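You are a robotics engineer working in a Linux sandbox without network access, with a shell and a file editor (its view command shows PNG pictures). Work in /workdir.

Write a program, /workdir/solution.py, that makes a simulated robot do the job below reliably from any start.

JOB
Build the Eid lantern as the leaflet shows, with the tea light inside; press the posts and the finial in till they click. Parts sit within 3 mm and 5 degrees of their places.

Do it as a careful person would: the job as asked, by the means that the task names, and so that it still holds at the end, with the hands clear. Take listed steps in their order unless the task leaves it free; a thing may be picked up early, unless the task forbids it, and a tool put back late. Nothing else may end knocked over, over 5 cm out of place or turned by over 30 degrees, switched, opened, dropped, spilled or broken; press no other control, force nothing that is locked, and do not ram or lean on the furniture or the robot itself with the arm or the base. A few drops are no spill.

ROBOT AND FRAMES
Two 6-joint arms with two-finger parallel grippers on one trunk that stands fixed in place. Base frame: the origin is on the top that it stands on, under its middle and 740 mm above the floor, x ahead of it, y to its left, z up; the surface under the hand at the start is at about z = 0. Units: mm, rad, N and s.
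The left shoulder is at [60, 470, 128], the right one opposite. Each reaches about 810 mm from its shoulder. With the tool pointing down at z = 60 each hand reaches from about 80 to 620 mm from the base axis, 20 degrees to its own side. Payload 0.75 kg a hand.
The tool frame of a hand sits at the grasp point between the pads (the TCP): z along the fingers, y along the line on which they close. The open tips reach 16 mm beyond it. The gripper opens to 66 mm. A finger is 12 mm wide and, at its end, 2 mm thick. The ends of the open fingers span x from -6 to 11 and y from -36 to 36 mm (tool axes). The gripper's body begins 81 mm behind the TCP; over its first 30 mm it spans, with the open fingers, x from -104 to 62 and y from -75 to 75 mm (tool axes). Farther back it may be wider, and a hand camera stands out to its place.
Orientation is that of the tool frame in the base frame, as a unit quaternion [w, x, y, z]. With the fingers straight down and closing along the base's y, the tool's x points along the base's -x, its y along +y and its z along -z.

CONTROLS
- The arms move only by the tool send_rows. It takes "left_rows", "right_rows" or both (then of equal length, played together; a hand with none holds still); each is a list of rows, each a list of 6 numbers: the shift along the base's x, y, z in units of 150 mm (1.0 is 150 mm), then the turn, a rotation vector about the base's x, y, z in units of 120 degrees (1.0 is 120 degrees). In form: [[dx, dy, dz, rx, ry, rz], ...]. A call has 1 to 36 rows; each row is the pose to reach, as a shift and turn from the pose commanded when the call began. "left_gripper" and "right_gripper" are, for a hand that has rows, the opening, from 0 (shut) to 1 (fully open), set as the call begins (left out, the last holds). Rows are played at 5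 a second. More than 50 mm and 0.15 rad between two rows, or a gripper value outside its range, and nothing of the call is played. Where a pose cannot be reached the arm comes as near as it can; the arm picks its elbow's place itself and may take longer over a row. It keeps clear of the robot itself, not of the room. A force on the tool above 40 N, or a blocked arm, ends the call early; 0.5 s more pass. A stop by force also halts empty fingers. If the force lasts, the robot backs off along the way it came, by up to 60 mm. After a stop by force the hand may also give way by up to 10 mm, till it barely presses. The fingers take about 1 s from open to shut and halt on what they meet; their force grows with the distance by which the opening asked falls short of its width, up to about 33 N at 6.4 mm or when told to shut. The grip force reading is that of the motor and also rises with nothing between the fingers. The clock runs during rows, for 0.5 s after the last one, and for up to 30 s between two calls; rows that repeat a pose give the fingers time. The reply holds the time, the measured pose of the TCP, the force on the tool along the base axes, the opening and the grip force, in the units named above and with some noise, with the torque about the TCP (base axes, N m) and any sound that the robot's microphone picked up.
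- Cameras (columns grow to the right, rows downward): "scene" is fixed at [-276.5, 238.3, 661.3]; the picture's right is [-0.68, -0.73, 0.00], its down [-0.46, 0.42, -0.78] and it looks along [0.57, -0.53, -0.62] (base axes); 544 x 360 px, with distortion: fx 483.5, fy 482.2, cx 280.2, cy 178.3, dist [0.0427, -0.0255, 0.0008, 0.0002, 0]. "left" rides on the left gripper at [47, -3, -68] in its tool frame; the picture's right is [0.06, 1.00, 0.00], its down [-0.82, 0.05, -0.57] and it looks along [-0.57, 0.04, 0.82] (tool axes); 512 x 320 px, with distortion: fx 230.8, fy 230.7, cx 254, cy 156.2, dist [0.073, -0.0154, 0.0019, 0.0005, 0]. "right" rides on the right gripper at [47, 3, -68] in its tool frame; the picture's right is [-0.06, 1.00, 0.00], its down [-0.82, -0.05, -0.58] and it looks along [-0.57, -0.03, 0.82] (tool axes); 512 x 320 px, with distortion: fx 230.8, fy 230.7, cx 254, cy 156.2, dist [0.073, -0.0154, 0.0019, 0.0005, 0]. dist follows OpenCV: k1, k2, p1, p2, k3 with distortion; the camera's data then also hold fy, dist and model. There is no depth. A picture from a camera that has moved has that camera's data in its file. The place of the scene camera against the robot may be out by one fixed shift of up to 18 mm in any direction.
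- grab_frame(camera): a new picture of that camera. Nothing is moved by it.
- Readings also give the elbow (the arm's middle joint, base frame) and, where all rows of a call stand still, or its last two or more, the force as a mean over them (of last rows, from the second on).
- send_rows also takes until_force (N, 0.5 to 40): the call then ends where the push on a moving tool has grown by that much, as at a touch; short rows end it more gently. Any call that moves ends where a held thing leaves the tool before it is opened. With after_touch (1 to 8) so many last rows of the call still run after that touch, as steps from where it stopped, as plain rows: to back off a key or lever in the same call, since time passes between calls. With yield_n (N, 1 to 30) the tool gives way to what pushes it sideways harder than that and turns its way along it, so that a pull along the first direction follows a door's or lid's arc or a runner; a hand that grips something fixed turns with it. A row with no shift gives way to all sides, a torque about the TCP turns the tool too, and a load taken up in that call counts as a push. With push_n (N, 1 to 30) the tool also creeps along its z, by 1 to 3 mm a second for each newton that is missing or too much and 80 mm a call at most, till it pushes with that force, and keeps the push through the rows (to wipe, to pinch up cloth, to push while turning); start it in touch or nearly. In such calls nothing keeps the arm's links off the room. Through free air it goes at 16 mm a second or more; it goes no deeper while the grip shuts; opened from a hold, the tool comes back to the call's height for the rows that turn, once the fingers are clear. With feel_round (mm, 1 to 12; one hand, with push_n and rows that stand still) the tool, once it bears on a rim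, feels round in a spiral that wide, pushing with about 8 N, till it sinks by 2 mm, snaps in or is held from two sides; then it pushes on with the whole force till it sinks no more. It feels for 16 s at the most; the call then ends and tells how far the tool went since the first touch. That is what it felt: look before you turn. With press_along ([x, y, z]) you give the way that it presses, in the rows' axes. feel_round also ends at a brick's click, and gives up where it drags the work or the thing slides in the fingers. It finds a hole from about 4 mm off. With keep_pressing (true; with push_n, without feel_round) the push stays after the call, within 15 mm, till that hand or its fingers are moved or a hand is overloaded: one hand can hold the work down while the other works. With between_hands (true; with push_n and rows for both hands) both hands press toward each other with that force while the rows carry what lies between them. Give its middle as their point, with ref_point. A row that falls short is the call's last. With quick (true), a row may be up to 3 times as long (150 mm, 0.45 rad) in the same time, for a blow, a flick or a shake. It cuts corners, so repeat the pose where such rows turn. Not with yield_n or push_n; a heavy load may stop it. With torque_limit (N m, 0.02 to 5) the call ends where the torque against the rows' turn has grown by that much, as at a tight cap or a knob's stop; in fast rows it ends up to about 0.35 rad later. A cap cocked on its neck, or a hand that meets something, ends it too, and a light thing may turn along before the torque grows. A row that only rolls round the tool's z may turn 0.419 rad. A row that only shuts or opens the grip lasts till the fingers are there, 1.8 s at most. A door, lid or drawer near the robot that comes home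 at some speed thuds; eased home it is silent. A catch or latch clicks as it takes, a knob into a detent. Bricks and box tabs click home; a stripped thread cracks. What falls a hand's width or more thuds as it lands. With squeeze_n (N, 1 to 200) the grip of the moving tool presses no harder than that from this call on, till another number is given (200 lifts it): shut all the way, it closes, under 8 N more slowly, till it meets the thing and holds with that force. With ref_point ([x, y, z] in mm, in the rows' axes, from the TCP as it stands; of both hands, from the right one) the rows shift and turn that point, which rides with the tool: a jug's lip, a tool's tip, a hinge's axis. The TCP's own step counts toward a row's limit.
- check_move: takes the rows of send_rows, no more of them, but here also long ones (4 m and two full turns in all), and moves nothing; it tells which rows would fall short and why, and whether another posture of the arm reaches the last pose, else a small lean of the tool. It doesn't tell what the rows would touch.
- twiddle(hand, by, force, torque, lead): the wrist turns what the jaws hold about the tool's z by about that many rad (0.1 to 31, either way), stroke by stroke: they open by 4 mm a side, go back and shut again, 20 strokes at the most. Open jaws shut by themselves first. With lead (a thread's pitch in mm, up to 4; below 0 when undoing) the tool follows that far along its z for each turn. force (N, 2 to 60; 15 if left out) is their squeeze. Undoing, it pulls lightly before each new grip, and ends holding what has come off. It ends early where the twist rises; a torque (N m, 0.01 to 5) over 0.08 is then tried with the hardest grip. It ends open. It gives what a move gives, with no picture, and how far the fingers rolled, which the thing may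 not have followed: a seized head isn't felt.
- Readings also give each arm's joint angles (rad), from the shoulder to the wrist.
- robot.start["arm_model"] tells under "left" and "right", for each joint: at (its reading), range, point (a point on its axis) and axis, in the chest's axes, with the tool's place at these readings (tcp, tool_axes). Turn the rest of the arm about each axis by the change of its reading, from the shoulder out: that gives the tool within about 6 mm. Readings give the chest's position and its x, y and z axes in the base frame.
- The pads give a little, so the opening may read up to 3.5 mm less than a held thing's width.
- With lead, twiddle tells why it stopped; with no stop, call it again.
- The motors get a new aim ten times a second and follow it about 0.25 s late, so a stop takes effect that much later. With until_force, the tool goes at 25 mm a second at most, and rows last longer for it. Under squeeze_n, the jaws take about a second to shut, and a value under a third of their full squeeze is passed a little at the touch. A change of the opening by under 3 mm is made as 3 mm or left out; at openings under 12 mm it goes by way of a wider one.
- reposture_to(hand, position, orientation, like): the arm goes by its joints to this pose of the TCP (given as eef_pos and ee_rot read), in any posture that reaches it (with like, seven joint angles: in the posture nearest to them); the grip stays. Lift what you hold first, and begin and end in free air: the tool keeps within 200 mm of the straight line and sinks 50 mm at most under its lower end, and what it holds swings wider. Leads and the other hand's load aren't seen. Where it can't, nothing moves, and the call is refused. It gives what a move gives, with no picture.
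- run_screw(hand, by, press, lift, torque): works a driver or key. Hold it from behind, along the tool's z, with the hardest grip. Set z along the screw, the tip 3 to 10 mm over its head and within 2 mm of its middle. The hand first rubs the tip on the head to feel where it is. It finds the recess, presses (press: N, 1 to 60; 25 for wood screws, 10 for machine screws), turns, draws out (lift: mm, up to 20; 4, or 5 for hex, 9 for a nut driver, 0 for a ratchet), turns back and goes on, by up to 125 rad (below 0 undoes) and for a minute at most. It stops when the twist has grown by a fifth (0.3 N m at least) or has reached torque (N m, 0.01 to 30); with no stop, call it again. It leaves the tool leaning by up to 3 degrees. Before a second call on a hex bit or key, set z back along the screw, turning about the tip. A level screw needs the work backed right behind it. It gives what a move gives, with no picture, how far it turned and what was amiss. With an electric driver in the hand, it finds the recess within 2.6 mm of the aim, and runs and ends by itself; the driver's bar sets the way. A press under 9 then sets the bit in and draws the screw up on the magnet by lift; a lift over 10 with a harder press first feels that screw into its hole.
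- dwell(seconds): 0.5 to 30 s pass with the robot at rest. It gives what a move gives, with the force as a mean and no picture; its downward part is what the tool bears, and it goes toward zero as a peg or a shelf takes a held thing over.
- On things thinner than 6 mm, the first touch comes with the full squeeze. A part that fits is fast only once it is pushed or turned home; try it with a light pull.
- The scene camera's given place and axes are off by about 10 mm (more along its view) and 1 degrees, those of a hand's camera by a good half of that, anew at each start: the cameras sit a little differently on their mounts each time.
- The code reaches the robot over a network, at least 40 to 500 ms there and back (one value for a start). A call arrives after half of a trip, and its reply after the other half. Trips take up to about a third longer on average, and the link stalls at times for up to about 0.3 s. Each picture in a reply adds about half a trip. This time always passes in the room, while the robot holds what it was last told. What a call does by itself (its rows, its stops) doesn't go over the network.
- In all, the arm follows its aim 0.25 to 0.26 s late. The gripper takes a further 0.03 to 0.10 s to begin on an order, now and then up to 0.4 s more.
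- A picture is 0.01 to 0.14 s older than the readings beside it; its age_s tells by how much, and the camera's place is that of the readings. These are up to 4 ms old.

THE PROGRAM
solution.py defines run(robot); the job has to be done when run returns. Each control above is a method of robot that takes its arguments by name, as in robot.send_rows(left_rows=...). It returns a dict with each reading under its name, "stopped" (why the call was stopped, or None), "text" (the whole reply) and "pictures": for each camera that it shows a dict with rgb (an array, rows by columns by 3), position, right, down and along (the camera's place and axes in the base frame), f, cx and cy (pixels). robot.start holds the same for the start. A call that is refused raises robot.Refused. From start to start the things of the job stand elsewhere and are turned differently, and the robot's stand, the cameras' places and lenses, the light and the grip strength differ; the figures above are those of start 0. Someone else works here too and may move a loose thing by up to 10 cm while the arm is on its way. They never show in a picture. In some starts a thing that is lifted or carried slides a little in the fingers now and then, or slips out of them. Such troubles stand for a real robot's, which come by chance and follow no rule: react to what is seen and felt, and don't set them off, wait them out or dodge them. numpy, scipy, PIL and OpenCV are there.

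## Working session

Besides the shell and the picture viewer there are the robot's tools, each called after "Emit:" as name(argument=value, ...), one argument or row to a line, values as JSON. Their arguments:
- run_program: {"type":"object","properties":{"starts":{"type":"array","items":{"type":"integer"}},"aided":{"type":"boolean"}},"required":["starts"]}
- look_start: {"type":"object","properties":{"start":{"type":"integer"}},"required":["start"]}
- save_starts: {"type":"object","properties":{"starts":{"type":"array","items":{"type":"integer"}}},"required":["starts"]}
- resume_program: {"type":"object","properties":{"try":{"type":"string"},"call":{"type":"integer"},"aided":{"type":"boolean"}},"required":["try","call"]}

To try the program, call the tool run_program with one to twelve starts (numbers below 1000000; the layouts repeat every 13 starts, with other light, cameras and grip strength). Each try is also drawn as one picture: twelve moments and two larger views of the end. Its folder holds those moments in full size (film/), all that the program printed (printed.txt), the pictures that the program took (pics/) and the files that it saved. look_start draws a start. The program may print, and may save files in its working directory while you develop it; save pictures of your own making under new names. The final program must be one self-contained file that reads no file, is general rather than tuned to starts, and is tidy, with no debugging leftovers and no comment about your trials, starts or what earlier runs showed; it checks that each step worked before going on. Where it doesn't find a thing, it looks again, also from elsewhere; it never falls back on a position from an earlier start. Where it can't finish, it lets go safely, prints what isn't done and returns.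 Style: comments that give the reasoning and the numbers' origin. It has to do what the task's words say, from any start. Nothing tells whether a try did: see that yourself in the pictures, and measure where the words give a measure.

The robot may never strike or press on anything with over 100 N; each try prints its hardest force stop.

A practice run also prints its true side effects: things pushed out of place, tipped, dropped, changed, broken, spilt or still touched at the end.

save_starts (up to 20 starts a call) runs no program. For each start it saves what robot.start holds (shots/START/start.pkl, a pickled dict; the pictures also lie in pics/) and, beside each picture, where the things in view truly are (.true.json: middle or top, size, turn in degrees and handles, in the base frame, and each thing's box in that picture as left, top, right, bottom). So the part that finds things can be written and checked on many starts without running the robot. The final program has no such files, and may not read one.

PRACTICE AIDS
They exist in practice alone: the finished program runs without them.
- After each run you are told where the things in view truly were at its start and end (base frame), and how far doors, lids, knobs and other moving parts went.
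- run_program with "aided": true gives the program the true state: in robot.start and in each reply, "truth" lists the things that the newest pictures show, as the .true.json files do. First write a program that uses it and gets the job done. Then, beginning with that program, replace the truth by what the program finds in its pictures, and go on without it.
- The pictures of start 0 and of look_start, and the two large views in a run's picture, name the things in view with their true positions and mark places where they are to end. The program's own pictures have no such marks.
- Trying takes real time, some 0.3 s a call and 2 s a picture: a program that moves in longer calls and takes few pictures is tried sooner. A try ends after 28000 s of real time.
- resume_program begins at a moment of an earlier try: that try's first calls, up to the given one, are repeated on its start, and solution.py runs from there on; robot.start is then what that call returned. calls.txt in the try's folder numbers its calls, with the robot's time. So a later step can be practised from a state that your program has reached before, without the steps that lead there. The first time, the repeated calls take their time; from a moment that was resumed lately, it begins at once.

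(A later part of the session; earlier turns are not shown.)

```bash
cd /workdir && cat src/b_vision.py
```

```text
# ---------------------------------------------------------------- pictures and colours

# Colours as (log R/G, log B/G) in a picture balanced on the table top, with how far they stray
# between light and shade. Hue survives shading far better than brightness does.
TABLE_HUE = np.array([0.10, -0.215])
COLOURS = {
    "table": (TABLE_HUE, (0.06, 0.06)),
    "gold": ((0.25, -0.85), (0.13, 0.27)),
    "green": ((-0.52, -0.20), (0.20, 0.16)),
    "purple": ((0.42, 0.70), (0.20, 0.28)),
    "felt": ((-0.07, 0.13), (0.07, 0.11)),
    "wood": ((0.25, -0.33), (0.10, 0.15)),
    "white": ((0.01, -0.04), (0.045, 0.075)),
    "card": ((0.06, -0.13), (0.10, 0.14)),
    "black": ((0.01, -0.02), (0.15, 0.2)),
    "any": ((0.0, 0.0), (1e3, 1e3)),
}
COLOUR_NAMES = list(COLOURS)
ANY, BLACK, CARD = (COLOUR_NAMES.index(n) for n in ("any", "black", "card"))
HUE_MEAN = np.array([COLOURS[n][0] for n in COLOUR_NAMES])
HUE_SPREAD = np.array([COLOURS[n][1] for n in COLOUR_NAMES])


def hue(rgb):
    """Log colour ratios; the offset of 4 grey levels keeps the grain of dark pixels from ruling."""
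    logs = np.log(rgb + 4.0)
    return np.stack([logs[..., 0] - logs[..., 1], logs[..., 2] - logs[..., 1]], -1)


def likeness(rgb, colour):
    """0 to 1: how well pixels fit a colour (an index, or an array of them that broadcasts)."""
    like = np.exp(-0.5 * (((hue(rgb) - HUE_MEAN[colour]) / HUE_SPREAD[colour]) ** 2).sum(-1))
    dark, light = np.clip((95 - rgb.max(-1)) / 35, 0, 1), np.clip((rgb.max(-1) - 40) / 30, 0, 1)
    return like * np.where(colour == BLACK, dark, np.where(colour == CARD, light, 1))


def table_gains(pictures):
    """Channel gains that give the table top, the commonest bright warm hue, its standard colour."""
    pixels = np.vstack([cv2.blur(rgb, (5, 5))[:110:3, ::3].reshape(-1, 3) for rgb in pictures]).astype(float)
    hues = hue(pixels)
    near = (pixels[:, 1] > 80) & (np.abs(hues - TABLE_HUE) < (0.17, 0.15)).all(1)
    if near.sum() < 200:
        return np.ones(3)
    centre = np.median(hues[near], 0)
    for _ in range(6):
        inner = near & (np.abs(hues - centre) < 0.06).all(1)
        if inner.sum() > 50:
            centre = hues[inner].mean(0)
    red, blue = np.exp(TABLE_HUE - centre)
    return np.array([red, 1, blue]) * np.clip(150 / np.median(pixels[near, 1]), 0.7, 1.4)


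class Picture:
    """One picture with its lens. `read` is the camera's pose as the robot gives it."""

    def __init__(self, data, gains=1.0):
        self.rgb = (data["rgb"] * gains).astype(np.float32)
        self.size = np.array(self.rgb.shape[1::-1])
        self.focal = np.array([data["f"], data.get("fy", data["f"])])
        self.centre = np.array([data["cx"], data["cy"]])
        self.dist = np.array(data.get("dist", np.zeros(5)), float)
        axes = np.array([data["right"], data["down"], data["along"]]).T
        self.read = pose(Rotation.from_matrix(axes).as_matrix(), data["position"])
        self._maps = {}

    def project(self, points):
        """Camera-frame points to pixels. Far outside the view the lens polynomial is held still."""
        xy = points[..., :2] / np.maximum(points[..., 2:], 1.0)
        x, y = xy[..., 0], xy[..., 1]
        r2 = np.minimum(x * x + y * y, 2.5)
        k1, k2, p1, p2, k3 = self.dist
        radial = 1 + r2 * (k1 + r2 * (k2 + r2 * k3))
        xs, ys = np.clip(x, -2, 2), np.clip(y, -2, 2)
        bent = np.stack([x * radial + 2 * p1 * xs * ys + p2 * (r2 + 2 * xs * xs),
                         y * radial + p1 * (r2 + 2 * ys * ys) + 2 * p2 * xs * ys], -1)
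        return bent * self.focal + self.centre

    def rays(self, pixels):
        """Pixels to camera-frame directions with z = 1."""
        K = np.array([[self.focal[0], 0, self.centre[0]], [0, self.focal[1], self.centre[1]], [0, 0, 1]])
        xy = cv2.undistortPoints(np.array(pixels, float).reshape(-1, 1, 2), K, self.dist)[:, 0]
        return np.c_[xy, np.ones(len(xy))]

    def inside(self, pixels, margin=0):
        return ((pixels >= margin) & (pixels <= self.size - 1 - margin)).all(-1)

    def sample(self, pixels, image=None):
        image = self.rgb if image is None else image
        grid = pixels.reshape(pixels.shape[0], -1, 2).astype(np.float32)
        out = cv2.remap(image, grid, None, cv2.INTER_LINEAR, borderMode=cv2.BORDER_REPLICATE)
        return out.reshape(pixels.shape[:-1] + image.shape[2:])

    def map(self, colour):
        """The likeness of every pixel to a named colour."""
        if colour not in self._maps:
            smooth = cv2.GaussianBlur(self.rgb, (0, 0), 0.8)
            # Grey has the hue of white, but is darker than the table (150) even where white is shaded.
            bright = np.clip((smooth[..., 1] - 80) / 50, 0, 1) if colour == "white" else 1
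            self._maps[colour] = (bright * likeness(smooth, COLOUR_NAMES.index(colour))).astype(np.float32)
        return self._maps[colour]


# ---------------------------------------------------------------- shapes: edges to look for, solids that hide

class Shape:
    """A rigid thing. Each edge has two sides, each a face's (normal, way across the face, colour).

    `rest` is how it lies on a level top, and it looks the same when turned there by `repeats`. By colours
    alone that can be mistaken for any of `mixups`. Its edges are looked at every `step` px, and it counts
    as seen where `least_share` of them are."""

    def __init__(self, least_share=0.5, step=3.0):
        self.least_share, self.step = least_share, step
        self.edges, self.solids, self.corners, self.patches = [], [], np.zeros((0, 3)), []
        self.rest, self.repeats, self.mixups = np.eye(4), 2 * np.pi, []
        self._table = self._cloud = None

    def solid(self, points):
        """A convex block that hides what lies behind it."""
        points = np.array(points, float)
        self.solids.append((np.unique(ConvexHull(points).equations.round(4), axis=0), points))
        self.corners = np.vstack([self.corners, points])
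        return self

    def mesh(self, faces, creases=False):
        """Edges from (corners, colour) faces, anticlockwise from outside. An edge between two faces of one
        colour counts only as an outline, unless it is sharp and `creases` says that shading shows it."""
        sides = {}
        for corners, colour in faces:
            corners = np.array(corners, float)
            normal = unit(np.cross(corners - corners[0], np.roll(corners, -1, 0) - corners[0]).sum(0))
            for a, b in zip(corners, np.roll(corners, -1, 0)):
                key = tuple(sorted([tuple(a.round(3)), tuple(b.round(3))]))
                way = unit(np.cross(normal, b - a))
                sides.setdefault(key, []).append((normal, way * ((corners - a) @ way).max(), colour))
        for (a, b), both in sides.items():
            if len(both) == 2 and a != b:
                shaded = creases and both[0][0] @ both[1][0] < 0.85
                self.edges.append((a, b, both[0], both[1], shaded or both[0][2] != both[1][2]))
        return self

    def stack(self, rings, colours, hides=True, creases=False):
        """A body through rings of corners, from the bottom up. `colours` names the bottom, each band
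        and the top; a bottom or top named None is left open, so that its rim is not looked for."""
        rings = [np.array(r, float) for r in rings]
        faces = [(rings[0][::-1], colours[0]), (rings[-1], colours[-1])]
        for low, high, colour in zip(rings, rings[1:], colours[1:]):
            n = len(low)
            faces += [([low[i], low[(i + 1) % n], high[(i + 1) % n], high[i]], colour) for i in range(n)]
            if hides and abs(high - low)[:, 2].max() > 0:
                self.solid(np.vstack([low, high]))
        return self.mesh([f for f in faces if f[1]], creases)

    def line(self, a, b, normal, way, colour, other="any"):
        """A border on a flat face: `colour` lies on the side that `way` points to."""
        normal, way = np.array(normal, float), 10 * unit(np.array(way, float))
        self.edges.append((a, b, (normal, way, colour), (normal, -way, other), True))
        return self

    def patch(self, colour, points, weight=1.0):
        """Level points that show this colour from above as it rests; with a weight below 0, that do not."""
        self.patches.append((colour, np.array(points, float), weight))
        return self

    def lying(self, repeats, rest=None, mixups=()):
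        self.repeats, self.rest, self.mixups = repeats, self.rest if rest is None else rest, list(mixups)
        return self

    def table(self):
        if self._table is None:
            t = {"a": [e[0] for e in self.edges], "b": [e[1] for e in self.edges],
                 "normal": [(e[2][0], e[3][0]) for e in self.edges],
                 "way": [(e[2][1], e[3][1]) for e in self.edges],
                 "colour": [[COLOUR_NAMES.index(side[2]) for side in e[2:4]] for e in self.edges],
                 "crease": [e[4] for e in self.edges]}
            self._table = {k: np.array(v) for k, v in t.items()}
        return self._table

    def cloud(self):
        """Points some 7 mm apart on all edges and level tops, which stand for the shape as an obstacle."""
        if self._cloud is None:
            points = [border(e[:2], 7) for e in self.edges]
            for planes, corners in self.solids:
                (x0, y0, _), (x1, y1, z) = corners.min(0), corners.max(0)
                top = np.array([(x, y, z) for x in np.arange(x0, x1, 7) for y in np.arange(y0, y1, 7)])
                points.append(top[(top @ planes[:, :3].T + planes[:, 3]).max(1) < 0.1])
            points = np.vstack(points)
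            self._cloud = points[np.unique(np.round(points / 4), axis=0, return_index=True)[1]]
        return self._cloud

    def distance(self, points):
        """How near points (own frame) come to the solids; too little near corners, never too much."""
        return min((points @ planes[:, :3].T + planes[:, 3]).max(1).min(initial=99) for planes, _ in self.solids)

    def hides(self, eye, points, margin):
        """Which points (own frame) lie behind this shape, grown by `margin` mm, as seen from `eye`."""
        hidden = np.zeros(len(points), bool)
        ray = points - eye
        for planes, _ in self.solids:
            height = planes[:, :3] @ eye + planes[:, 3] - margin
            rate = ray @ planes[:, :3].T
            t = -height / np.where(np.abs(rate) < 1e-9, 1e-9, rate)
            enter = np.where(rate < 0, t, 0).max(1)
            hidden |= enter < np.where(rate >= 0, t, 1).min(1).clip(max=1)
        return hidden


def square(half, z, half_y=None, at=(0, 0)):
    half_y = half if half_y is None else half_y
    return [(at[0] + sx * half, at[1] + sy * half_y, z) for sx, sy in ((-1, -1), (1, -1), (1, 1), (-1, 1))]


def circle(radius, z, n=24):
    angles = np.arange(n) * 2 * np.pi / n
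    radius *= 1 + (1 - np.cos(np.pi / n)) / 2  # corners outside by as much as the flats are inside
    return np.c_[radius * np.cos(angles), radius * np.sin(angles), np.full(n, float(z))]


def border(corners, step=9.0):
    """Points along the sides of a polygon."""
    corners = np.array(corners, float)
    return np.vstack([np.linspace(a, b, int(np.linalg.norm(b - a) / step) + 1, endpoint=False)
                      for a, b in zip(corners, np.roll(corners, -1, 0))])


class Marks:
    """Points on the edges of one shape that show in one picture."""

    def __init__(self, picture, shape, T, others):
        t = shape.table()
        eye = inv(T)[:3, 3]
        sight = unit(eye - (t["a"] + t["b"]) / 2)
        facing = np.einsum("ejk,ek->ej", t["normal"], sight)
        shows = facing > 0
        both = shows.all(1)
        edge = np.flatnonzero(shows.any(1) & (~both | t["crease"]))
        ends = picture.project(apply(T, np.stack([t["a"][edge], t["b"][edge]])))
        count = np.clip(np.linalg.norm(ends[1] - ends[0], axis=1) / shape.step + 0.5, 1, 70).astype(int)
        # Only a card's corners tell where it is within its own plane, so each of them counts six times.
        corner = (t["colour"][edge] == CARD).all(1)
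        along = [[0.5] * 6 if c else (np.arange(n) + 0.5) / n for n, c in zip(count, corner)]
        edge, along = np.repeat(edge, [len(a) for a in along]), np.concatenate(along or [[]])[:, None]
        side = np.where(both, 0, shows[:, 1])[edge]
        points = t["a"][edge] * (1 - along) + t["b"][edge] * along
        seen = apply(T, points)
        pixel = picture.project(seen)
        tangent = unit(picture.project(apply(T, points + 0.1 * unit(t["b"] - t["a"])[edge])) - pixel)
        normal = tangent[:, ::-1] * (1, -1)
        widths = [((picture.project(apply(T, points + 0.01 * t["way"][edge, k])) - pixel) * normal).sum(1) * 100
                  for k in (side, 1 - side)]
        normal *= np.where(widths[0] > 0, -1, 1)[:, None]
        keep = (seen[:, 2] > 15) & picture.inside(pixel, 3) & ~shape.hides(eye, points, -0.25)
        # An edge is left out within 3 px of a nearer thing, whose own outline would be taken for it.
        for other, U in others:
            if keep.any():
                to_other = inv(U)
                depth = max(np.linalg.norm(apply(U, other.corners), axis=1).min(), 40)
                nearer = seen[keep] - 4 * unit(seen[keep])
                keep[keep] = ~other.hides(to_other[:3, 3], apply(to_other, nearer), 3 * depth / picture.focal[0])
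        inner, outer = t["colour"][edge, side], np.where(both[edge], t["colour"][edge, 1], ANY)
        # A side's colour is taken 2 px from the edge, but in the middle of a card's narrow rim (in half
        # pixels). The face of a card that is seen edge-on has no colour of its own to go by.
        depth = [np.where(c == CARD, np.abs(w).round().clip(2, 4), 4) for c, w in zip((inner, outer), widths)]
        if (t["colour"] == CARD).any():
            inner, outer = (np.where((c != CARD) & (np.abs(w) < 9), ANY, c) for c, w in zip((inner, outer), widths))
            keep &= (inner != ANY) | (outer != ANY)
        self.picture, self.points, self.pixel = picture, points[keep], pixel[keep]
        self.normal, self.inner, self.outer = normal[keep], inner[keep], outer[keep]
        self.depth = [d[keep, None].astype(int) for d in depth]

    def search(self, reach):
        """Along each mark's normal, rate every half pixel as a step from its inner to its outer colour."""
        self.steps = np.arange(-reach - 2, reach + 2.01, 0.5)
        if not len(self.points):
            self.rating = self.peak = np.zeros((0, len(self.steps) - 8))
            self.steps = self.steps[4:-4]
            return self
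        line = self.pixel[:, None] + self.steps[None, :, None] * self.normal[:, None]
        aside = (self.normal[:, ::-1] * (1, -1))[:, None]
        profile = sum(self.picture.sample(line + k * aside) for k in (-1, 0, 1)) / 3
        slope = np.linalg.norm(profile[:, 3:] + profile[:, 2:-1] - profile[:, 1:-2] - profile[:, :-3], axis=2)
        slope = (slope[:, 1:] + slope[:, :-1]) / 4
        before, here, after = slope[:, 1:-3], slope[:, 2:-2], slope[:, 3:-1]
        rows, at = np.arange(len(profile))[:, None], np.arange(4, profile.shape[1] - 4)
        near, far = profile[rows, at - self.depth[0]], profile[rows, at + self.depth[1]]
        inner, outer = self.inner[:, None], self.outer[:, None]
        # One of the rims that meet in a card's corner may lie in deep shade.
        sides = np.array([likeness(near, inner), likeness(far, outer)])
        fits = np.where((inner == CARD) & (outer == CARD), sides.max(0), np.sqrt(sides.prod(0)))
        ends = np.where(inner == ANY, likeness(near, outer), likeness(far, inner))
        ends = np.where(inner == outer, 1, 1 - np.where(inner == CARD, 0.6, 0.8) * ends)
        self.steps = self.steps[4:-4]
        # 8 grey levels per pixel is well above the grain and below the faintest real edge.
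        self.rating = here ** 2 / (here ** 2 + 8.0 ** 2) * fits * ends * self.picture.inside(line[:, 4:-4], 2)
        self.rating *= (here >= before) & (here > after)
        self.peak = self.steps + 0.25 * (after - before) / np.maximum(2 * here - before - after, 1e-6)
        return self

    def offsets(self, T):
        return ((self.picture.project(apply(T, self.points)) - self.pixel) * self.normal).sum(1)

    def choose(self, T, width):
        """For each mark the best rated step near where pose T puts it: how far off it is, and its weight."""
        if not len(self.points):
            return np.zeros(0), np.zeros(0)
        miss = self.peak - self.offsets(T)[:, None]
        weight = self.rating / (1 + (miss / width) ** 2) ** 2
        best = np.arange(len(miss)), weight.argmax(1)
        return miss[best], weight[best]


class Fit:
    """Moves parameters till the edges of shapes lie on the edges in pictures.

    `scene(x)` lists (picture, shape, pose in the camera's frame, whether to fit it); things in one
    picture hide each other. `cov` says how far the parameters may lie from 0. Each item's edges are
    sought as far off as that allows, `reach` px at the most, and then ever nearer. After the fit,
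    `count[i]` is the number of item i's marks, `found[i]` the share of them with a matching edge, and
    `quality[i]` a finer measure, from 0 to 1, of how strong those edges are and how well they are met.
    """

    PIXEL_SIGMA = 0.6  # generous, since the errors of neighbouring marks are not independent

    def __init__(self, scene, cov, start=None, reach=20.0):
        self.x = np.zeros(len(cov)) if start is None else np.array(start, float)
        self.items, stiff = scene(self.x), np.linalg.inv(cov)
        deltas = np.minimum(np.diag(cov) ** 0.5 * 0.01, 1e-3)
        for last_round in range(9, -1, -1):
            self.marks = {i: Marks(pic, shape, T, [(o[1], o[2]) for j, o in enumerate(self.items)
                                                   if j != i and o[0] is pic and o[1].solids])
                          for i, (pic, shape, T, wanted) in enumerate(self.items) if wanted}
            slopes = self._slopes(scene, deltas)
            doubts = {i: np.sqrt(((s @ cov) * s).sum(1).max(initial=0)) for i, s in slopes.items()}
            reaches = {i: np.ceil(np.clip(3 * doubt, 2, reach)) for i, doubt in doubts.items()}
            for i, m in self.marks.items():
                m.search(reaches[i])
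            slopes = np.vstack(list(slopes.values()))
            sigma = np.concatenate([np.full(len(m.points), max(self.PIXEL_SIGMA, 0.15 * reaches[i]))
                                    for i, m in self.marks.items()])
            for narrowing in (0.8, 0.6, 0.45, 0.35):
                chosen = [m.choose(self.items[i][2], max(narrowing * reaches[i], 0.8)) for i, m in self.marks.items()]
                miss, weight = (np.concatenate(c) for c in zip(*chosen))
                weighted = slopes.T * weight / sigma ** 2
                self.cov = np.linalg.inv(weighted @ slopes + stiff)
                self.x = self.x + self.cov @ (weighted @ miss - stiff @ self.x)
                self.items = scene(self.x)
            if max(reaches.values()) <= 2 or not last_round:
                break
            reach = max(np.floor(0.55 * max(reaches.values())), 2)
        self.surprise = np.sqrt(self.x @ stiff @ self.x)
        self.count = {i: len(m.points) for i, m in self.marks.items()}
        self.found = {i: (m.choose(self.items[i][2], 1.5)[1] > 0.15).sum() / max(self.count[i], 1)
                      for i, m in self.marks.items()}
        self.quality = {i: m.choose(self.items[i][2], 0.7)[1].sum() / max(self.count[i], 1)
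                        for i, m in self.marks.items()}

    def _slopes(self, scene, deltas):
        """For each item, how far its marks move across their edges for a unit of each parameter."""
        now = {i: m.offsets(self.items[i][2]) for i, m in self.marks.items()}
        slopes = {i: np.zeros((len(offsets), len(deltas))) for i, offsets in now.items()}
        for k, delta in enumerate(np.diag(deltas)):
            items = scene(self.x + delta)
            for i, m in self.marks.items():
                if np.abs(items[i][2] - self.items[i][2]).max() > 1e-11:
                    slopes[i][:, k] = (m.offsets(items[i][2]) - now[i]) / deltas[k]
        return slopes
```

```bash
cd /workdir && cat src/e_world.py; cat devhooks.py | cut -c1-220; cat x_drop.py x_fallen.py | cut -c1-200
```

```text
# ---------------------------------------------------------------- where things are

class Thing:
    """A shape with its pose on what carries it: the table (None), another thing, or the arm."""

    def __init__(self, name, shape, slot):
        self.name, self.shape, self.slot = name, shape, slot
        self.pose, self.on = None, None

    def root(self):
        return self.on.root() if isinstance(self.on, Thing) else self


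class World:
    """The things' poses and the arm's errors, with one covariance for all (an extended Kalman filter).

    Every picture so improves both, and most of all the place of a held part against its target."""

    def __init__(self, arm):
        self.arm, self.things = arm, []
        self.cov = np.diag(arm.ERROR_SPREAD ** 2)
        self.last_q = arm.q

    def add(self, name, shape):
        thing = Thing(name, shape, len(self.cov) + np.arange(6))
        self.cov = np.pad(self.cov, (0, 6))
        self.things.append(thing)
        return thing

    def put(self, thing, T, spread, on=None):
        """Start afresh with a thing."""
        thing.pose, thing.on = T, on
        self.cov[thing.slot] = 0
        self.cov[:, thing.slot] = 0
        self.doubt(thing, spread)

    def doubt(self, thing, spread):
        """Let a thing have shifted and turned by so much: a held one in the tool's frame, any other in
        its own. If that lies on its side, its y is taken to be up, however it has rolled."""
        effect, axes = np.eye(6), thing.pose[:3, :3]
        if thing.on is self.arm:
            effect[:3, 3:] = np.cross(np.eye(3), thing.pose[:3, 3]).T
        else:
            lying = np.array([np.cross(Z, axes[:, 2]), Z, axes[:, 2]]).T
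            effect[:3, :3] = effect[3:, 3:] = axes if abs(axes[2, 2]) > 0.5 else lying
        self.cov[np.ix_(thing.slot, thing.slot)] += effect * np.square(spread) @ effect.T

    def where(self, thing):
        carrier = np.eye(4) if thing.on is None else self.arm.tool() if thing.on is self.arm else self.where(thing.on)
        return carrier @ thing.pose

    def known(self, thing):
        return thing.pose is not None and (thing.on in (None, self.arm) or self.known(thing.on))

    def fit(self, pictures, wanted, reach=20.0):
        """Fit the wanted things to some pictures, changing nothing yet."""
        arm = self.arm
        free = list(dict.fromkeys(list(wanted) + [t.root() for t in wanted]))
        shown = list(wanted) + [t for t in self.things if self.known(t) and t not in wanted]
        slots = np.concatenate([np.arange(len(arm.errors))] + [t.slot for t in free])
        part = {t: slice(len(arm.errors) + 6 * k, len(arm.errors) + 6 * k + 6) for k, t in enumerate(free)}
        fingers = {picture: fingers_in(picture, arm.mount, picture.opening) for picture in pictures}

        def items(picture, x):
            to_camera = {arm: inv(arm.mount), None: inv(arm.camera(picture, arm.errors + x[:len(arm.errors)]))}

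            def place(t):
                if t not in to_camera:
                    to_camera[t] = place(t.on) @ (moved(t.pose, x[part[t]]) if t in part else t.pose)
                return to_camera[t]
            return [(picture, t.shape, place(t), t in wanted) for t in shown] + fingers[picture]

        # What the error model leaves out grows with the way that the joints have come since the last fit.
        cov = self.cov.copy()
        way = np.linalg.norm(pictures[-1].q - self.last_q)
        seat = np.arange(len(arm.errors) - 6, len(arm.errors))
        cov[seat, seat] += np.repeat([0.4, 0.08 * DEG], 3) ** 2 * min(way + 0.02, 1.5)
        fit = Fit(lambda x: [item for p in pictures for item in items(p, x)], cov[np.ix_(slots, slots)], reach=reach)
        fit.picture, fit.slots, fit.before = pictures[-1], slots, cov
        counts, found, quality = (np.reshape(list(figure.values()), (len(pictures), -1))
                                  for figure in (fit.count, fit.found, fit.quality))
        weights = counts / np.maximum(counts.sum(0), 1)
        fit.counts, fit.shares, fit.merits = (dict(zip(wanted, figure.sum(0)))
                                              for figure in (counts, found * weights, quality * weights))
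        fit.poses = {t: moved(t.pose, fit.x[part[t]]) for t in wanted}
        fit.shows = lambda t: fit.counts[t] >= 12 and fit.shares[t] > t.shape.least_share
        return fit

    def keep(self, fit):
        """Take a fit over. What was not in it follows as far as its errors go together with those that were."""
        inner = fit.before[np.ix_(fit.slots, fit.slots)]
        gain = np.linalg.solve(inner, fit.before[fit.slots]).T
        change = gain @ fit.x
        cov = fit.before - gain @ (inner - fit.cov) @ gain.T
        self.cov, self.last_q = (cov + cov.T) / 2, fit.picture.q
        self.arm.errors = self.arm.errors + change[:len(self.arm.errors)]
        for thing in self.things:
            if thing.pose is not None:
                thing.pose = moved(thing.pose, change[thing.slot])


class Plan:
    """The table from above, put together from pictures: colour maps at any height on a 2.5 mm grid.
    What lies behind the fingers, or behind the `hiding` things, is left out."""

    CELL = 2.5

    def __init__(self, world, pictures, low, high, hiding=()):
        arm = world.arm
        self.xy = np.stack(np.meshgrid(*[np.arange(a, b, self.CELL) for a, b in zip(low, high)]), -1)
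        self.views, self._maps = [], {}
        for picture in pictures:
            free = np.ones(picture.rgb.shape[:2], np.float32)
            to_camera = inv(arm.camera(picture))
            in_view = [(t.shape, inv(arm.mount) @ t.pose if t.on is arm else to_camera @ world.where(t))
                       for t in hiding]
            for shape, T in in_view + [item[1:3] for item in fingers_in(picture, arm.mount, picture.opening)]:
                for _, corners in shape.solids:
                    ends = apply(T, corners)
                    lines = np.vstack([np.linspace(a, ends, 12).reshape(-1, 3) for a in ends])
                    outline = picture.project(lines[lines[:, 2] > 6]).clip(-2000, 2000)
                    if len(outline):
                        cv2.fillConvexPoly(free, cv2.convexHull(outline.astype(np.int32)), 0)
            self.views.append((picture, to_camera, cv2.erode(free, np.ones((7, 7)))))

    def colour(self, colour, z):
        """The mean likeness to a colour at height z, and where any picture shows that level."""
        if (colour, z) not in self._maps:
            total = weight = 0
            for picture, to_camera, free in self.views:
                points = apply(to_camera, np.dstack([self.xy, np.full(self.xy.shape[:2], z)]))
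                pixels = picture.project(points)
                # Steep views count most, since tall things hide least in them.
                steep = (inv(to_camera)[2, 3] - z) / np.linalg.norm(points, axis=2)
                shows = picture.sample(pixels, free) * picture.inside(pixels, 1) * (points[..., 2] > 20) * steep ** 6
                total, weight = total + shows * picture.sample(pixels, picture.map(colour)), weight + shows
            self._maps[colour, z] = (total / np.maximum(weight, 1e-6)).astype(np.float32), weight > 0.01
        return self._maps[colour, z]

    def sweep(self, shape, floor=0.0, allowed=True, most=4):
        """The best places for a shape by its colour patches, as (score up to 1, place), the best first."""
        reach = max(np.abs(points[:, :2]).max() for _, points, _ in shape.patches) * 1.45
        half = int(reach / self.CELL) + 1
        yaws = np.linspace(0, shape.repeats, int(shape.repeats * min(reach, 130) / 8) + 1, endpoint=False)
        best, best_yaw = np.full(self.xy.shape[:2], -9.0), np.zeros(self.xy.shape[:2])
        for yaw in yaws:
            score = 0
            for colour, points, weight in shape.patches:
                like, seen = self.colour(colour, points[0, 2] + floor)
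                cells = np.round(apply(turn(Z * yaw), points)[:, :2] / self.CELL).astype(int) + half
                kernel = np.zeros((2 * half + 1,) * 2, np.float32)
                np.add.at(kernel, (cells[:, 1], cells[:, 0]), weight / len(cells))
                # What no picture shows neither speaks for a place nor against it.
                score = score + cv2.filter2D(np.where(seen, like, np.float32(0.3)), -1, kernel)
            best_yaw, best = np.where(score > best, yaw, best_yaw), np.maximum(best, score)
        best = np.where(allowed, best / sum(max(weight, 0) for _, _, weight in shape.patches), -9)
        places = []
        for _ in range(most):
            cell = np.unravel_index(best.argmax(), best.shape)
            places.append((best[cell], flat(*self.xy[cell], best_yaw[cell], floor)))
            best[np.linalg.norm(self.xy - self.xy[cell], axis=2) < 30] = -9
        return places

    def gold(self, points):
        """The pictures' votes on whether points in space are gold: up to 1 each for, and 1.5 against."""
        votes = 0
        for picture, to_camera, free in self.views:
            seen = apply(to_camera, points)
            pixels = picture.project(seen)
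            # Closing fills a post's dark groove, and blurring makes its middle count most.
            like = cv2.morphologyEx(picture.map("gold"), cv2.MORPH_CLOSE, np.ones((5, 5)))
            vote = np.minimum(4 * picture.sample(pixels, cv2.GaussianBlur(like, (0, 0), 2)) - 1.5, 1)
            votes = votes + vote * picture.sample(pixels, free) * picture.inside(pixels) * (seen[..., 2] > 20)
        return votes

    def bar(self, allowed):
        """The pose of the middle of the gold bar, as long as a post and leaning anyhow, that the pictures
        best agree on; None if there is none. Guesses through pairs of gold points are bettered by trial."""
        rng, xy = np.random.default_rng(0), self.xy[::2, ::2]
        grid = np.vstack([np.dstack([xy, np.full(xy.shape[:2], z)]) for z in range(8, 125, 5)])
        votes = np.where(np.vstack([allowed[::2, ::2]] * (len(grid) // len(xy))), self.gold(grid), 0)
        points = grid[votes > max(0.6 * votes.max(), 1.2)]
        if len(points) < 8:
            return None
        ends = points[rng.integers(len(points), size=(20000, 2))]
        apart = np.linalg.norm(ends[:, 1] - ends[:, 0], axis=1)
        ends = ends[(apart > 10) & (apart < POST_LENGTH)]
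        along = np.r_[np.linspace(-46, 46, 13), -60, 60]
        for scatter in (10, 6, 4, 3, 2, 1.5, 1, 0):
            middle, axis = ends.mean(1, keepdims=True), unit(np.diff(ends, axis=1))
            votes, ends = self.gold(middle + along[:, None] * axis), middle + POST_LENGTH / 2 * axis * [[-1], [1]]
            # Gold beyond its ends counts against it, and so does sinking into the table.
            score = votes[:, :-2].sum(1) - 2 * votes[:, -2:].clip(0).sum(1) + (ends[..., 2].min(1) - 6).clip(max=0)
            ends = np.repeat(ends[np.argsort(-score)[:40]], 40, 0)
            ends += rng.normal(0, scatter, ends.shape)
        if not len(ends) or score.max() < 13:
            return None
        axis = unit(ends[0, 1] - ends[0, 0])
        across = unit(np.cross(Z, axis))
        return pose(np.array([across, np.cross(axis, across), axis]).T, ends[0].mean(0))


# ======== development only
import pickle, os, time, traceback, copy
np.set_printoptions(precision=2, suppress=True, linewidth=200)
class Rec:
    def __init__(s, robot): s.r=robot; s.start=robot.start; s.Refused=robot.Refused; s.n=0; s.last=None; s.truth=robot.start.get('truth'); s.t=0; s.npic=0
    def watch(s):
        seen=s.__dict__.setdefault('seen',{})
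        for t in s.truth:
            if any(k in t['name'] for k in ('base','rack','roof','tea','finial','board')):
                c=np.array(t['centre']); old=seen.get(t['name']); J=DEV['job']
                held=J is not None and J.held is not None and J.held.name.split()[0] in t['name']
                if old is not None and not held and not old[1] and np.linalg.norm(c-old[0])>8: log('!! MOVED',t['name'],old[0],'->',c,'yaw',t['yaw'],'tilt',t['tilt'])
                seen[t['name']]=(c,held)
    def __getattr__(s,name):
        if name.startswith('__'): raise AttributeError(name)
        def call(**kw):
            s.n+=1; r=getattr(s.r,name)(**kw)
            if r.get('truth'):
                s.truth=r['truth']; s.watch()
            if name=='grab_frame': s.npic+=1
            s.t=r.get('t',s.t); s.last=r
            return r
        return call
LOG=open('log.txt','w'); DEV={'verbose':True,'draw':True,'job':None,'point':None}
def log(*a): print(*a,file=LOG,flush=True)
def hook(cls,name):
    def deco(f):
        old=getattr(cls,name)
        setattr(cls,name,lambda s,*a,**k:f(old,s,*a,**k))
    return deco
def rel(J):
    """held thing against the base, else the tool in the world"""
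    if J is None: return ''
    if J.held is not None and J.base.pose is not None:
        T=inv(J.base.pose)@J.world.where(J.held); v=six(turn(Z*-(yaw_of(T)-wrap(yaw_of(T),np.pi/2)))@T)
        return 'held %s %s'%(T[:3,3],v[3:]/DEG)
    return 'tool %s'%J.arm.tool()[:3,3].round(1)
@hook(Arm,'send')
def _(old,s,aims,opening=None,**k):
    import sys
    try: ok=old(s,aims,opening,**k)
    except Lost:
        log('%3d %6.1f !! LOST'%(s.robot.n,s.robot.t),DEV['job'].held and DEV['job'].held.name,rel(DEV['job']),'o%.1f'%s.opening,s.stopped,s.robot.last['text'].partition('heard')[2][:40]); raise
    r=s.robot.last
    extra=[l for l in r['text'].split('\n') if not l.startswith(('t:','left_','right_','chest','right joints'))]
    f=sys._getframe(2); who=f.f_code.co_name
    if who=='follow': who=f.f_back.f_code.co_name
    if s.side=='right': log('%3d %6.1f %-8s'%(s.robot.n,s.robot.t,who),rel(DEV['job']),'F',s.force.round(1),'o%.1f'%s.opening,s.stopped or '',' '.join(extra)[:200])
    return ok
def overlay(fit,pic,scale=2):
    im=(255*np.clip(pic.rgb/255,0,1)**0.75).astype(np.uint8)[:,:,::-1]
    im=cv2.resize(im,None,fx=scale,fy=scale,interpolation=cv2.INTER_CUBIC)
    for i,m in fit.marks.items():
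        if not len(m.points) or m.picture is not pic: continue
        T=fit.items[i][2]; g,w=m.choose(T,1.5); uv=pic.project(apply(T,m.points))
        for p,ww in zip(uv,w):
            cv2.circle(im,tuple(int(v) for v in ((p+0.5)*scale-0.5)*16),12,(0,255,0) if ww>0.15 else (0,0,255),-1,cv2.LINE_AA,4)
    return im
def state(J):
    W=J.world; idx=lambda o: None if o is None else 'arm' if o is J.arm else W.things.index(o)
    return copy.deepcopy(dict(arm={k:v for k,v in J.arm.__dict__.items() if k!='robot'},cov=W.cov,last_q=W.last_q,leaflet=J.leaflet,held=idx(J.held),
        things=[(t.name,t.pose,idx(t.on)) for t in W.things],extra={k:v for k,v in J.__dict__.items() if k in ('fixtures',)},seats=[(idx(t),idx(s.on),s.pose,s.turns,s.rim) for t,s in J.seats.items()],homes=[(idx(t),idx(s
def restore(J,st):
    st=copy.deepcopy(st); W=J.world; J.arm.__dict__.update(st['arm']); W.cov,W.last_q,J.leaflet=np.pad(st['cov'],(0,len(W.cov)-len(st['cov']))),st['last_q'],st['leaflet']
    ref=lambda i: None if i is None else J.arm if i=='arm' else W.things[i]
    for t,(name,T,on) in zip(W.things,st['things']):
        t.name,t.pose,t.on=name,T,ref(on)
        if 'panel' in name: t.shape=PANELS[name.split()[0]]
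    J.held=ref(st['held']); J.__dict__.update(st['extra']); J.seats={ref(t):Seat(ref(o),*r) for t,o,*r in st.get('seats',[])}; J.homes={ref(t):Seat(ref(o),*r) for t,o,*r in st.get('homes',[])}
def checkpoint(J,tag):
    n=J.robot.n; pickle.dump(state(J),open('cp_%s.pkl'%tag,'wb')); log('== checkpoint',tag,'call',n,'t',J.robot.t)
@hook(World,'fit')
def _(old,s,pic,wanted,*a,**k):
    fit=old(s,pic,wanted,*a,**k); DEV['fit']=fit
    return fit
@hook(Bench,'study')
def _(old,s,pic,*needed):
    n=s.robot.n; before=rel(s); held=None if s.held is None else s.held.pose.copy()
    fresh=s.robot.last is not None and 'pictures' in s.robot.last and not hasattr(pic,'n'); pic.n=n
    if DEV['draw'] and fresh and s.finial.pose is not None:
        p=copy.copy(pic); p._maps={}; p.rgb=pic.rgb.astype(np.float16)
        pickle.dump((state(s),p.__dict__,[s.world.things.index(t) for t in needed]),open('look_%03d.pkl'%n,'wb'))
    missing=old(s,pic,*needed); fit=DEV['fit']
    if s.finial.pose is not None:
        log('%3d   look'%n,' '.join('%s %.2f/%d'%(t.name[:6],fit.shares[t],fit.counts[t]) for t in fit.shares if fit.counts[t]),'s%.1f'%fit.surprise,
            'MISSING %s'%[t.name for t in missing] if missing else '','' if held is None else 'grip %s'%(gap(held,s.held.pose)*[1,1,1,57.3,57.3,57.3]),'->',rel(s))
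        if DEV['draw']: cv2.imwrite('fit_%03d.jpg'%n,overlay(fit,pic))
    return missing
@hook(Handling,'follow_slide')
def _(old,s,pic):
    a=s.held.pose; old(s,pic)
    if s.held.pose is not a: log('%3d   !! SLIDE'%s.robot.n,s.held.name,gap(a,s.held.pose)*[1,1,1,57.3,57.3,57.3])
@hook(Bench,'search')
def _(old,s,thing,*a,**k):
    log('%3d   !! SEARCH'%s.robot.n,thing.name); r=old(s,thing,*a,**k); log('   found',thing.name,six(s.world.where(thing))*[1,1,1,57.3,57.3,57.3]); return r
@hook(Handling,'sits')
def _(old,s,part,*a,**k):
    ok=old(s,part,*a,**k); log('  seated' if ok else '  !! NOT seated',part.name,six(inv(s.seats[part].pose)@part.pose)*[1,1,1,57.3,57.3,57.3]); return ok
@hook(Trouble,'__init__')
def _(old,s,*a):
    old(s,*a); log('   !! %s'%type(s).__name__,*a)
@hook(Lost,'__init__')
def _(old,s,*a):
    old(s,*a)
    if 'fingers' not in a[0]: log('   !! Lost',*a)
@hook(Handling,'shove')
def _(old,s,part):
    log('   !! SHOVE',part.name,part.pose[:3,3]); old(s,part); log('   shoved to',part.pose[:3,3])
def begin(robot,resume=None):
    J=Job(Rec(robot)); DEV['job']=J
    if resume:
        st=pickle.load(open(resume,'rb')); restore(J,st[0] if isinstance(st,tuple) else st)
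    return J
@hook(Arm,'balks')
def _(old,s,path,*a):
    b=old(s,path,*a); DEV['asks']=DEV.get('asks',0)+1
    if DEV['verbose']: log('%3d %6.1f ask %s'%(s.robot.n,s.robot.t,'pose' if a else 'route'),s.tool(path[-1])[:3,3].round(),'NO '+s.robot.last['text'][28:130] if b else 'yes')
    return b
@hook(Handling,'first_with_room')
def _(old,s,part,grips,rooms):
    g=old(s,part,grips,rooms); log('   grip for',part.name,grips.index(g),six(part.pose)[:3]); return g
@hook(Handling,'hover')
def _(old,s,seat,a,looks):
    if s.held is s.finial and DROPS:
        T=s.over(seat,seat.rim+22,a)@inv(s.held.pose)
        x,y,z=DROPS.pop(0); U=s.reachable(shift(x,y,z)@T)
        s.travel(U); s.arm.grip(30); log('   !! DROP at',s.world.where(s.held)[:3,3]); raise Lost('the part has left the fingers')
    return old(s,seat,a,looks)
@hook(Bench,'search')
def _(old,s,thing):
    old(s,thing); log('   !! found at',apply(inv(s.base.pose),s.world.where(thing)[:3,3]),'true',[(t['centre'],t['yaw'],t['tilt']) for t in s.robot.truth if thing.name.split()[0] in t['name']])
RESUME,CALL,FIRST='/workdir/runs/076_start5004/cp_11.pkl',377,12
def prelude(J):
    arm=J.arm; arm._take(J.robot.start); arm.aim=arm.q.copy(); arm.way=np.zeros(6); arm.adrift=True; arm.wake()
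    J.jostled(J.base); J.see(J.base)
    J.world.put(J.finial,flat(230,-170,0)@FINIAL.rest,J.DROPPED); J.search(J.finial)
    arm.grip(66)
```

```bash
cd /workdir && cat x_all.py | cut -c1-200; cat src/d_arm.py | sed -n 95,325p; grep -n "tea" runs/058_start109/log.txt | head -8 | cut -c1-170; sed -n 133,140p runs/079_start6003/calls.txt | cut -c1-150
```

```text
CP=[-1]
@hook(Job,'__init__')
def _(old,s,robot):
    old(s,robot); DEV['job']=s
@hook(Job,'plan')
def _(old,s):
    old(s); checkpoint(s,'survey')
@hook(Job,'do')
def _(old,s,*a):
    CP[0]+=1
    try: old(s,*a)
    except Exception:
        log(traceback.format_exc()); checkpoint(s,'fail'); raise
    checkpoint(s,'%02d'%CP[0])
@hook(Job,'survey')
def _(old,s):
    try: old(s)
    except Exception:
        log(traceback.format_exc()); raise
final_run=run
def run(robot):
    if 'RESUME' not in globals(): return final_run(Rec(robot))
    J=begin(robot,RESUME); J.robot.n=CALL; CP[0]=FIRST-1
    J.to_do=list(J.seats)[max(FIRST-2,0):]
    try:
        globals().get('prelude',lambda J:0)(J)
        if FIRST<2: CP[0]=-1; J.make_room()
        J.assemble(); print('built')
    except Exception as e:
        log(traceback.format_exc()); print('FAILED',repr(e))
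    J.withdraw()
    def inverse(self, T):
        """The joints for a read pose, with the wrist bent the way that it is; None if out of reach."""
        x, y, z = T[:3, 3] - T[:3, 2] * self.hand - self.shoulder
        span, a, b = np.linalg.norm((x, y, z)), self.upper, self.fore
        if not abs(a - b) < span < a + b:
            return None
        waist, slant = np.arctan2(y, x), np.arctan2(np.hypot(x, y), z)
        shoulder = slant - np.arccos((a * a + span * span - b * b) / (2 * a * span)) - self.crook
        forearm = slant + np.arccos((b * b + span * span - a * a) / (2 * b * span))
        W = (about_z(waist) @ about_y(forearm)).T @ T[:3, :3]
        s = np.copysign(1, self.posture[5])
        return np.array([waist, shoulder, forearm - shoulder, np.arctan2(s * W[1, 2], s * W[0, 2]),
                         s * tilt_of(W), np.arctan2(s * W[2, 1], -s * W[2, 0])])

    def tool(self, q=None, errors=None):
        """The true pose of the tool."""
        q, errors = self.q if q is None else q, self.errors if errors is None else errors
        return self.frames(q + errors[:6] + np.r_[0, errors[6:10], 0] * self.load(q))[0] @ nudge(errors[10:])

    def joints_for(self, T, near=None):
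        """The readings at which the tool is truly at T; None if the arm can't get there."""
        q = self.q if near is None else near
        for _ in range(4):
            q = self.inverse(T @ inv(self.tool(q)) @ self.frames(q)[0])
            if q is None:
                return None
        # With the wrist nearly straight, its two rolling joints would have to swing wildly.
        return q if ((q > self.limits[:, 0]) & (q < self.limits[:, 1])).all() and abs(q[4]) > 0.3 else None

    # ---- moving

    def _take(self, reply):
        w, x, y, z = reply[self.side + "_ee_rot"]
        self.read = pose(Rotation.from_quat([x, y, z, w]).as_matrix(), reply[self.side + "_eef_pos"])
        self.posture = [float(angle) for angle in reply[self.side + "_joint angles"]]
        self.q = self.inverse(self.read)
        self.opening = reply[self.side + "_opening"]
        self.force = np.array(reply.get(self.side + "_mean force", reply[self.side + "_ft_force"]))

    def wake(self):
        """Rows count from the commanded pose, which is unknown at the start and after a stop. One small
        absolute move, in free air, makes it known. Where that is refused, the lag learns the offset."""
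        T = shift(z=10) @ self.read
        if self.adrift and self.inverse(T) is not None:
            x, y, z, w = Rotation.from_matrix(T[:3, :3]).as_quat()
            with contextlib.suppress(self.robot.Refused):
                self._take(self.robot.reposture_to(hand=self.side, position=T[:3, 3].tolist(),
                                                   orientation=[w, x, y, z], like=self.posture))
                self.aim, self.way = self.inverse(T), np.zeros(6)
        self.adrift = False

    def _rows(self, aims):
        begin, units = self.frames(self.aim)[0], np.repeat([150, 120 * DEG], 3)
        return {self.side + "_rows": [(gap(begin, self.frames(aim)[0]) / units).tolist() for aim in aims]}

    def balks(self, path, passing=0):
        """Whether the robot says that it would fall short on a way of joints, after the first `passing` of them."""
        aims = [q - self.lag_at(q, np.zeros(6)) for q in path]
        try:
            short = self.robot.check_move(**self._rows(aims))["text"].partition("(")[0]
        except self.robot.Refused:
            return False
        return any(int(row) > passing for row in re.findall(r"\d+", short))

    def send(self, aims, opening=None, **options):
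        """Play joint aims as rows. Returns False if the robot ended the call early."""
        if opening is not None:
            options[self.side + "_gripper"] = float(np.clip(opening / 66, 0, 1))
            self.holding = 0
        aims = self._filled(aims)
        for first in range(0, len(aims), 36):
            chunk = aims[first:first + 36]
            try:
                reply = self.robot.send_rows(**self._rows(chunk), **options)
            except self.robot.Refused as refusal:
                raise Trouble(f"a move was refused ({refusal})")
            self._take(reply)
            heard = reply["text"].partition("heard")[2]
            self.clicks += heard.count("snap") + heard.count("click") - heard.count("pop")
            self.stopped, self.aim = reply["stopped"], np.array(chunk[-1])
            if "out of reach" in reply["text"]:
                self.stopped = self.stopped or "out of reach"
            if self.stopped:
                self.aim, self.way, self.adrift = self.q.copy(), np.zeros(6), True
            if self.opening < self.holding / 3:
                self.holding = 0
                raise Lost("the part has left the fingers")
            if self.stopped:
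                return False
        return True

    def _filled(self, aims):
        """Put rows in between where two aims are farther apart than a row may be (50 mm, 0.15 rad)."""
        rows, last = [], self.aim
        for aim in aims:
            step = gap(self.frames(last)[0], self.frames(aim)[0])
            shares = np.linalg.norm(step[:3]) / 46, np.linalg.norm(step[3:]) / 0.14, abs(aim - last).max() / 0.2
            n = int(max(shares)) + 1
            rows += [last + (aim - last) * k / n for k in range(1, n + 1)]
            last = aim
        return rows

    def _terms(self, q, way):
        load = self.load(q)
        return np.c_[np.ones(6), way, load, way * abs(load)]

    def lag_at(self, q, way):
        return (self.lag * self._terms(q, way)).sum(1)

    def follow(self, path, opening=None, free=True):
        """Lead the joints through `path`, each aim ahead by what that joint needs in its direction."""
        aims, last, way, run = [], self.q, self.way.copy(), np.zeros(6)
        for q in path:
            # A joint is turned round only for 1.5 mrad or more; less is lost in the scatter.
            going = (np.abs(q - last) > 1.5e-3) | ((q - last) * way > 0)
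            now = np.where(going, np.sign(q - last), way)
            run = np.where(now == way, run, 0) + going * np.abs(q - last)
            way, last = now, np.where(going, q, last)
            aims.append(last - self.lag_at(last, way))
        self.way = way
        if not self.send(aims + aims[-1:], opening):
            return False
        terms = self._terms(self.q, way)
        surprise = self.q - self.aim - self.lag_at(self.q, way)
        for j in np.flatnonzero((run > 0.015) & (np.abs(surprise) < 0.02) & (free and not self.adrift)):
            gain = self.lag_cov[j] @ terms[j] / (terms[j] @ self.lag_cov[j] @ terms[j] + self.LAG_SCATTER ** 2)
            self.lag[j] += gain * surprise[j]
            self.lag_cov[j] += 0.002 * np.diag(self.LAG_SPREAD ** 2) - np.outer(gain, terms[j] @ self.lag_cov[j])
        return True

    def arc_to(self, goal, speed=45.0, start=None):
        """The joints along a way to the joints `goal`, all turning at once, at up to `speed` mm a row."""
        start = self.q if start is None else start
        probe = [self.frames(start + (goal - start) * s)[0] for s in np.linspace(0, 1, 9)]
        steps = np.array([gap(a, b) for a, b in zip(probe, probe[1:])])
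        shifts, turns = np.linalg.norm(steps[:, :3], axis=1), np.linalg.norm(steps[:, 3:], axis=1)
        return [start + (goal - start) * s for s in eased(8 * max(shifts.max() / speed, turns.max() / 0.135))]

    def line_to(self, T, speed=20.0, start=None):
        """The joints along a straight way to T; None if the arm can't keep to it."""
        path = [self.q if start is None else start]
        here = self.tool(path[0])
        step = gap(here, T)
        for s in eased(max(np.linalg.norm(step[:3]) / speed, np.linalg.norm(step[3:]) / 0.1)):
            path.append(self.joints_for(moved(here, step * s), path[-1]))
            if path[-1] is None:
                return None
        return path[1:]

    def straight(self, T, speed=20.0, opening=None, free=True):
        path = self.line_to(T, speed)
        if path is None:
            raise Trouble(f"the hand cannot reach {T[:3, 3].round()}")
        return self.follow(path, opening, free)

    def inch(self, down, aside=(0, 0), rows=1):
        """A small step down, and as far aside as shoulder and elbow can go without turning round.

        Turns of the commanded pose arrive in lumps of about 10 mrad and a joint that turns round is
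        uncertain by a millimetre, while a plain shift with loaded joints is followed to 0.4 mm."""
        command = self.frames(self.aim)[0]
        outward = about_z(self.q[0])[:, 0]
        across = np.cross(Z, outward)
        aside = np.r_[aside, 0]

        def change(step):
            return self.inverse(shift(*step) @ command) - self.aim
        sinking, reaching = change(-Z * down)[1:3], change(outward * (aside @ outward))[1:3]
        share = min([1.0] + [-0.9 * s / r for s, r in zip(sinking, reaching) if s * r < 0])
        step = -Z * down + outward * (aside @ outward) * share
        sideways = aside @ across
        if abs(sideways) > 0.25:
            way = self.way.copy()
            way[0] = np.sign(sideways)
            slack = abs(self.q - self.aim - self.lag_at(self.q, way))[0] if way[0] != self.way[0] else 0
            radius = (command[:3, 3] - self.shoulder) @ outward
            step, self.way = step + across * (sideways + 0.8 * way[0] * slack * radius), way
        return self.send([self.aim + change(step * k / rows) for k in range(1, rows + 1)] + [self.aim + change(step)])

    def funnel(self, point, goal, step=3.0, give=2.5):
        """Sink till `point` (tool frame) is at `goal`, steering on the way; returns whether it got there.

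        Free steps come out a quarter short at worst, and their force varies by 3 N. So it counts as held up
        once the force has grown by 7 N, or by 2 N with the steps short by `give` mm more."""
        missing, behind, least = goal - apply(self.tool(), point), 0, self.force[2]
        for _ in range(int(-missing[2] / (0.75 * step)) + 5):
            down = min(step, -missing[2])
            if down < 0.6:
                return True
            if not self.inch(down, 0.9 * missing[:2], 1 + int(down / 5)):
                break
            before, missing = missing[2], goal - apply(self.tool(), point)
            behind, least = max(behind + 0.75 * down - (missing[2] - before), 0), min(least, self.force[2])
            if self.force[2] - least > (2 if behind > give else 7):
                break
        return False

    def push(self, point, newtons):
        """Press straight down through `point` (tool frame). A shift of the command would also push
        sideways, so each joint is aimed past its reading by just the torque that the force needs."""
        _, axes, points = self.frames(self.q)
        torque = np.cross(axes, apply(self.read, point) - points) @ (-Z * newtons) / 1000
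        self.way = np.where(np.abs(torque) > 0.05 * newtons, np.sign(torque), 0)
        aim = self.q - self.lag_at(self.q, self.way) + torque / self.STIFFNESS
        return self.send([(self.aim + aim) / 2, aim, aim, aim])

    def relax(self, ramp=2):
        """Take the force off without moving: each aim goes to the middle of its joint's slack."""
        self.way = np.zeros(6)
        aim = self.q - self.lag_at(self.q, self.way)
        return self.send(list(np.linspace(self.aim, aim, ramp + 1)[1:]) + [aim])

    def grip(self, opening):
        """The fingers take a second from open to shut, and may begin half a second late."""
        self.send([self.aim] * (3 + int(5 * abs(opening - self.opening) / 66)), opening)
        self.holding = 0 if opening else self.opening

    # ---- seeing

    def look(self):
        """A picture from this hand, with the joints at which it was taken."""
        picture = Picture(self.robot.grab_frame(camera=self.side)["pictures"][self.side], self.gains)
        # The camera's pose is given with more digits than the tool's, so it tells the joints better.
        self._mounts.append(six(inv(self.read) @ picture.read))
        self.nominal_mount = nudge(np.mean(self._mounts, 0))
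        self.q = picture.q = self.inverse(picture.read @ inv(self.nominal_mount))
        picture.opening = self.opening
        return picture

    def camera(self, picture, errors=None):
        return self.tool(picture.q, errors) @ self.mount
10: 14   look tea li 0.89/121 s1.0   -> tool [402.2 -78.3  75.8]
12: 16   look tea li 0.77/167 s1.6   -> tool [401.3 -75.8  33.9]
20: 24   look tea li 0.86/187 s0.9  grip [-0.65  0.05 -0.32  0.16  0.05 -0.01] -> held [  19.22 -181.77   33.1 ] [ -0.14  -0.21 -24.89]
140:138   look tea li 0.99/116 s0.7   -> tool [ 282.6 -323.3   85.1]
142:140   look tea li 0.98/163 s0.6   -> tool [ 284.6 -322.8   45.1]
151:   !! DROP tea light 12 21 held [ 27.49 -66.44 139.07] [  5.95  -0.19 -21.96]
155:151   !! SEARCH tea light
173:   !! search ends tea light None true [([122.0, -346.0, 13.0], 42.0, 132)]
133 195.0 s send_rows
134 196.8 s send_rows
135 202.8 s send_rows
136 204.1 s send_rows
137 205.9 s send_rows
138 206.8 s reposture_to
139 208.9 s send_rows
140 209.0 s grab_frame
```

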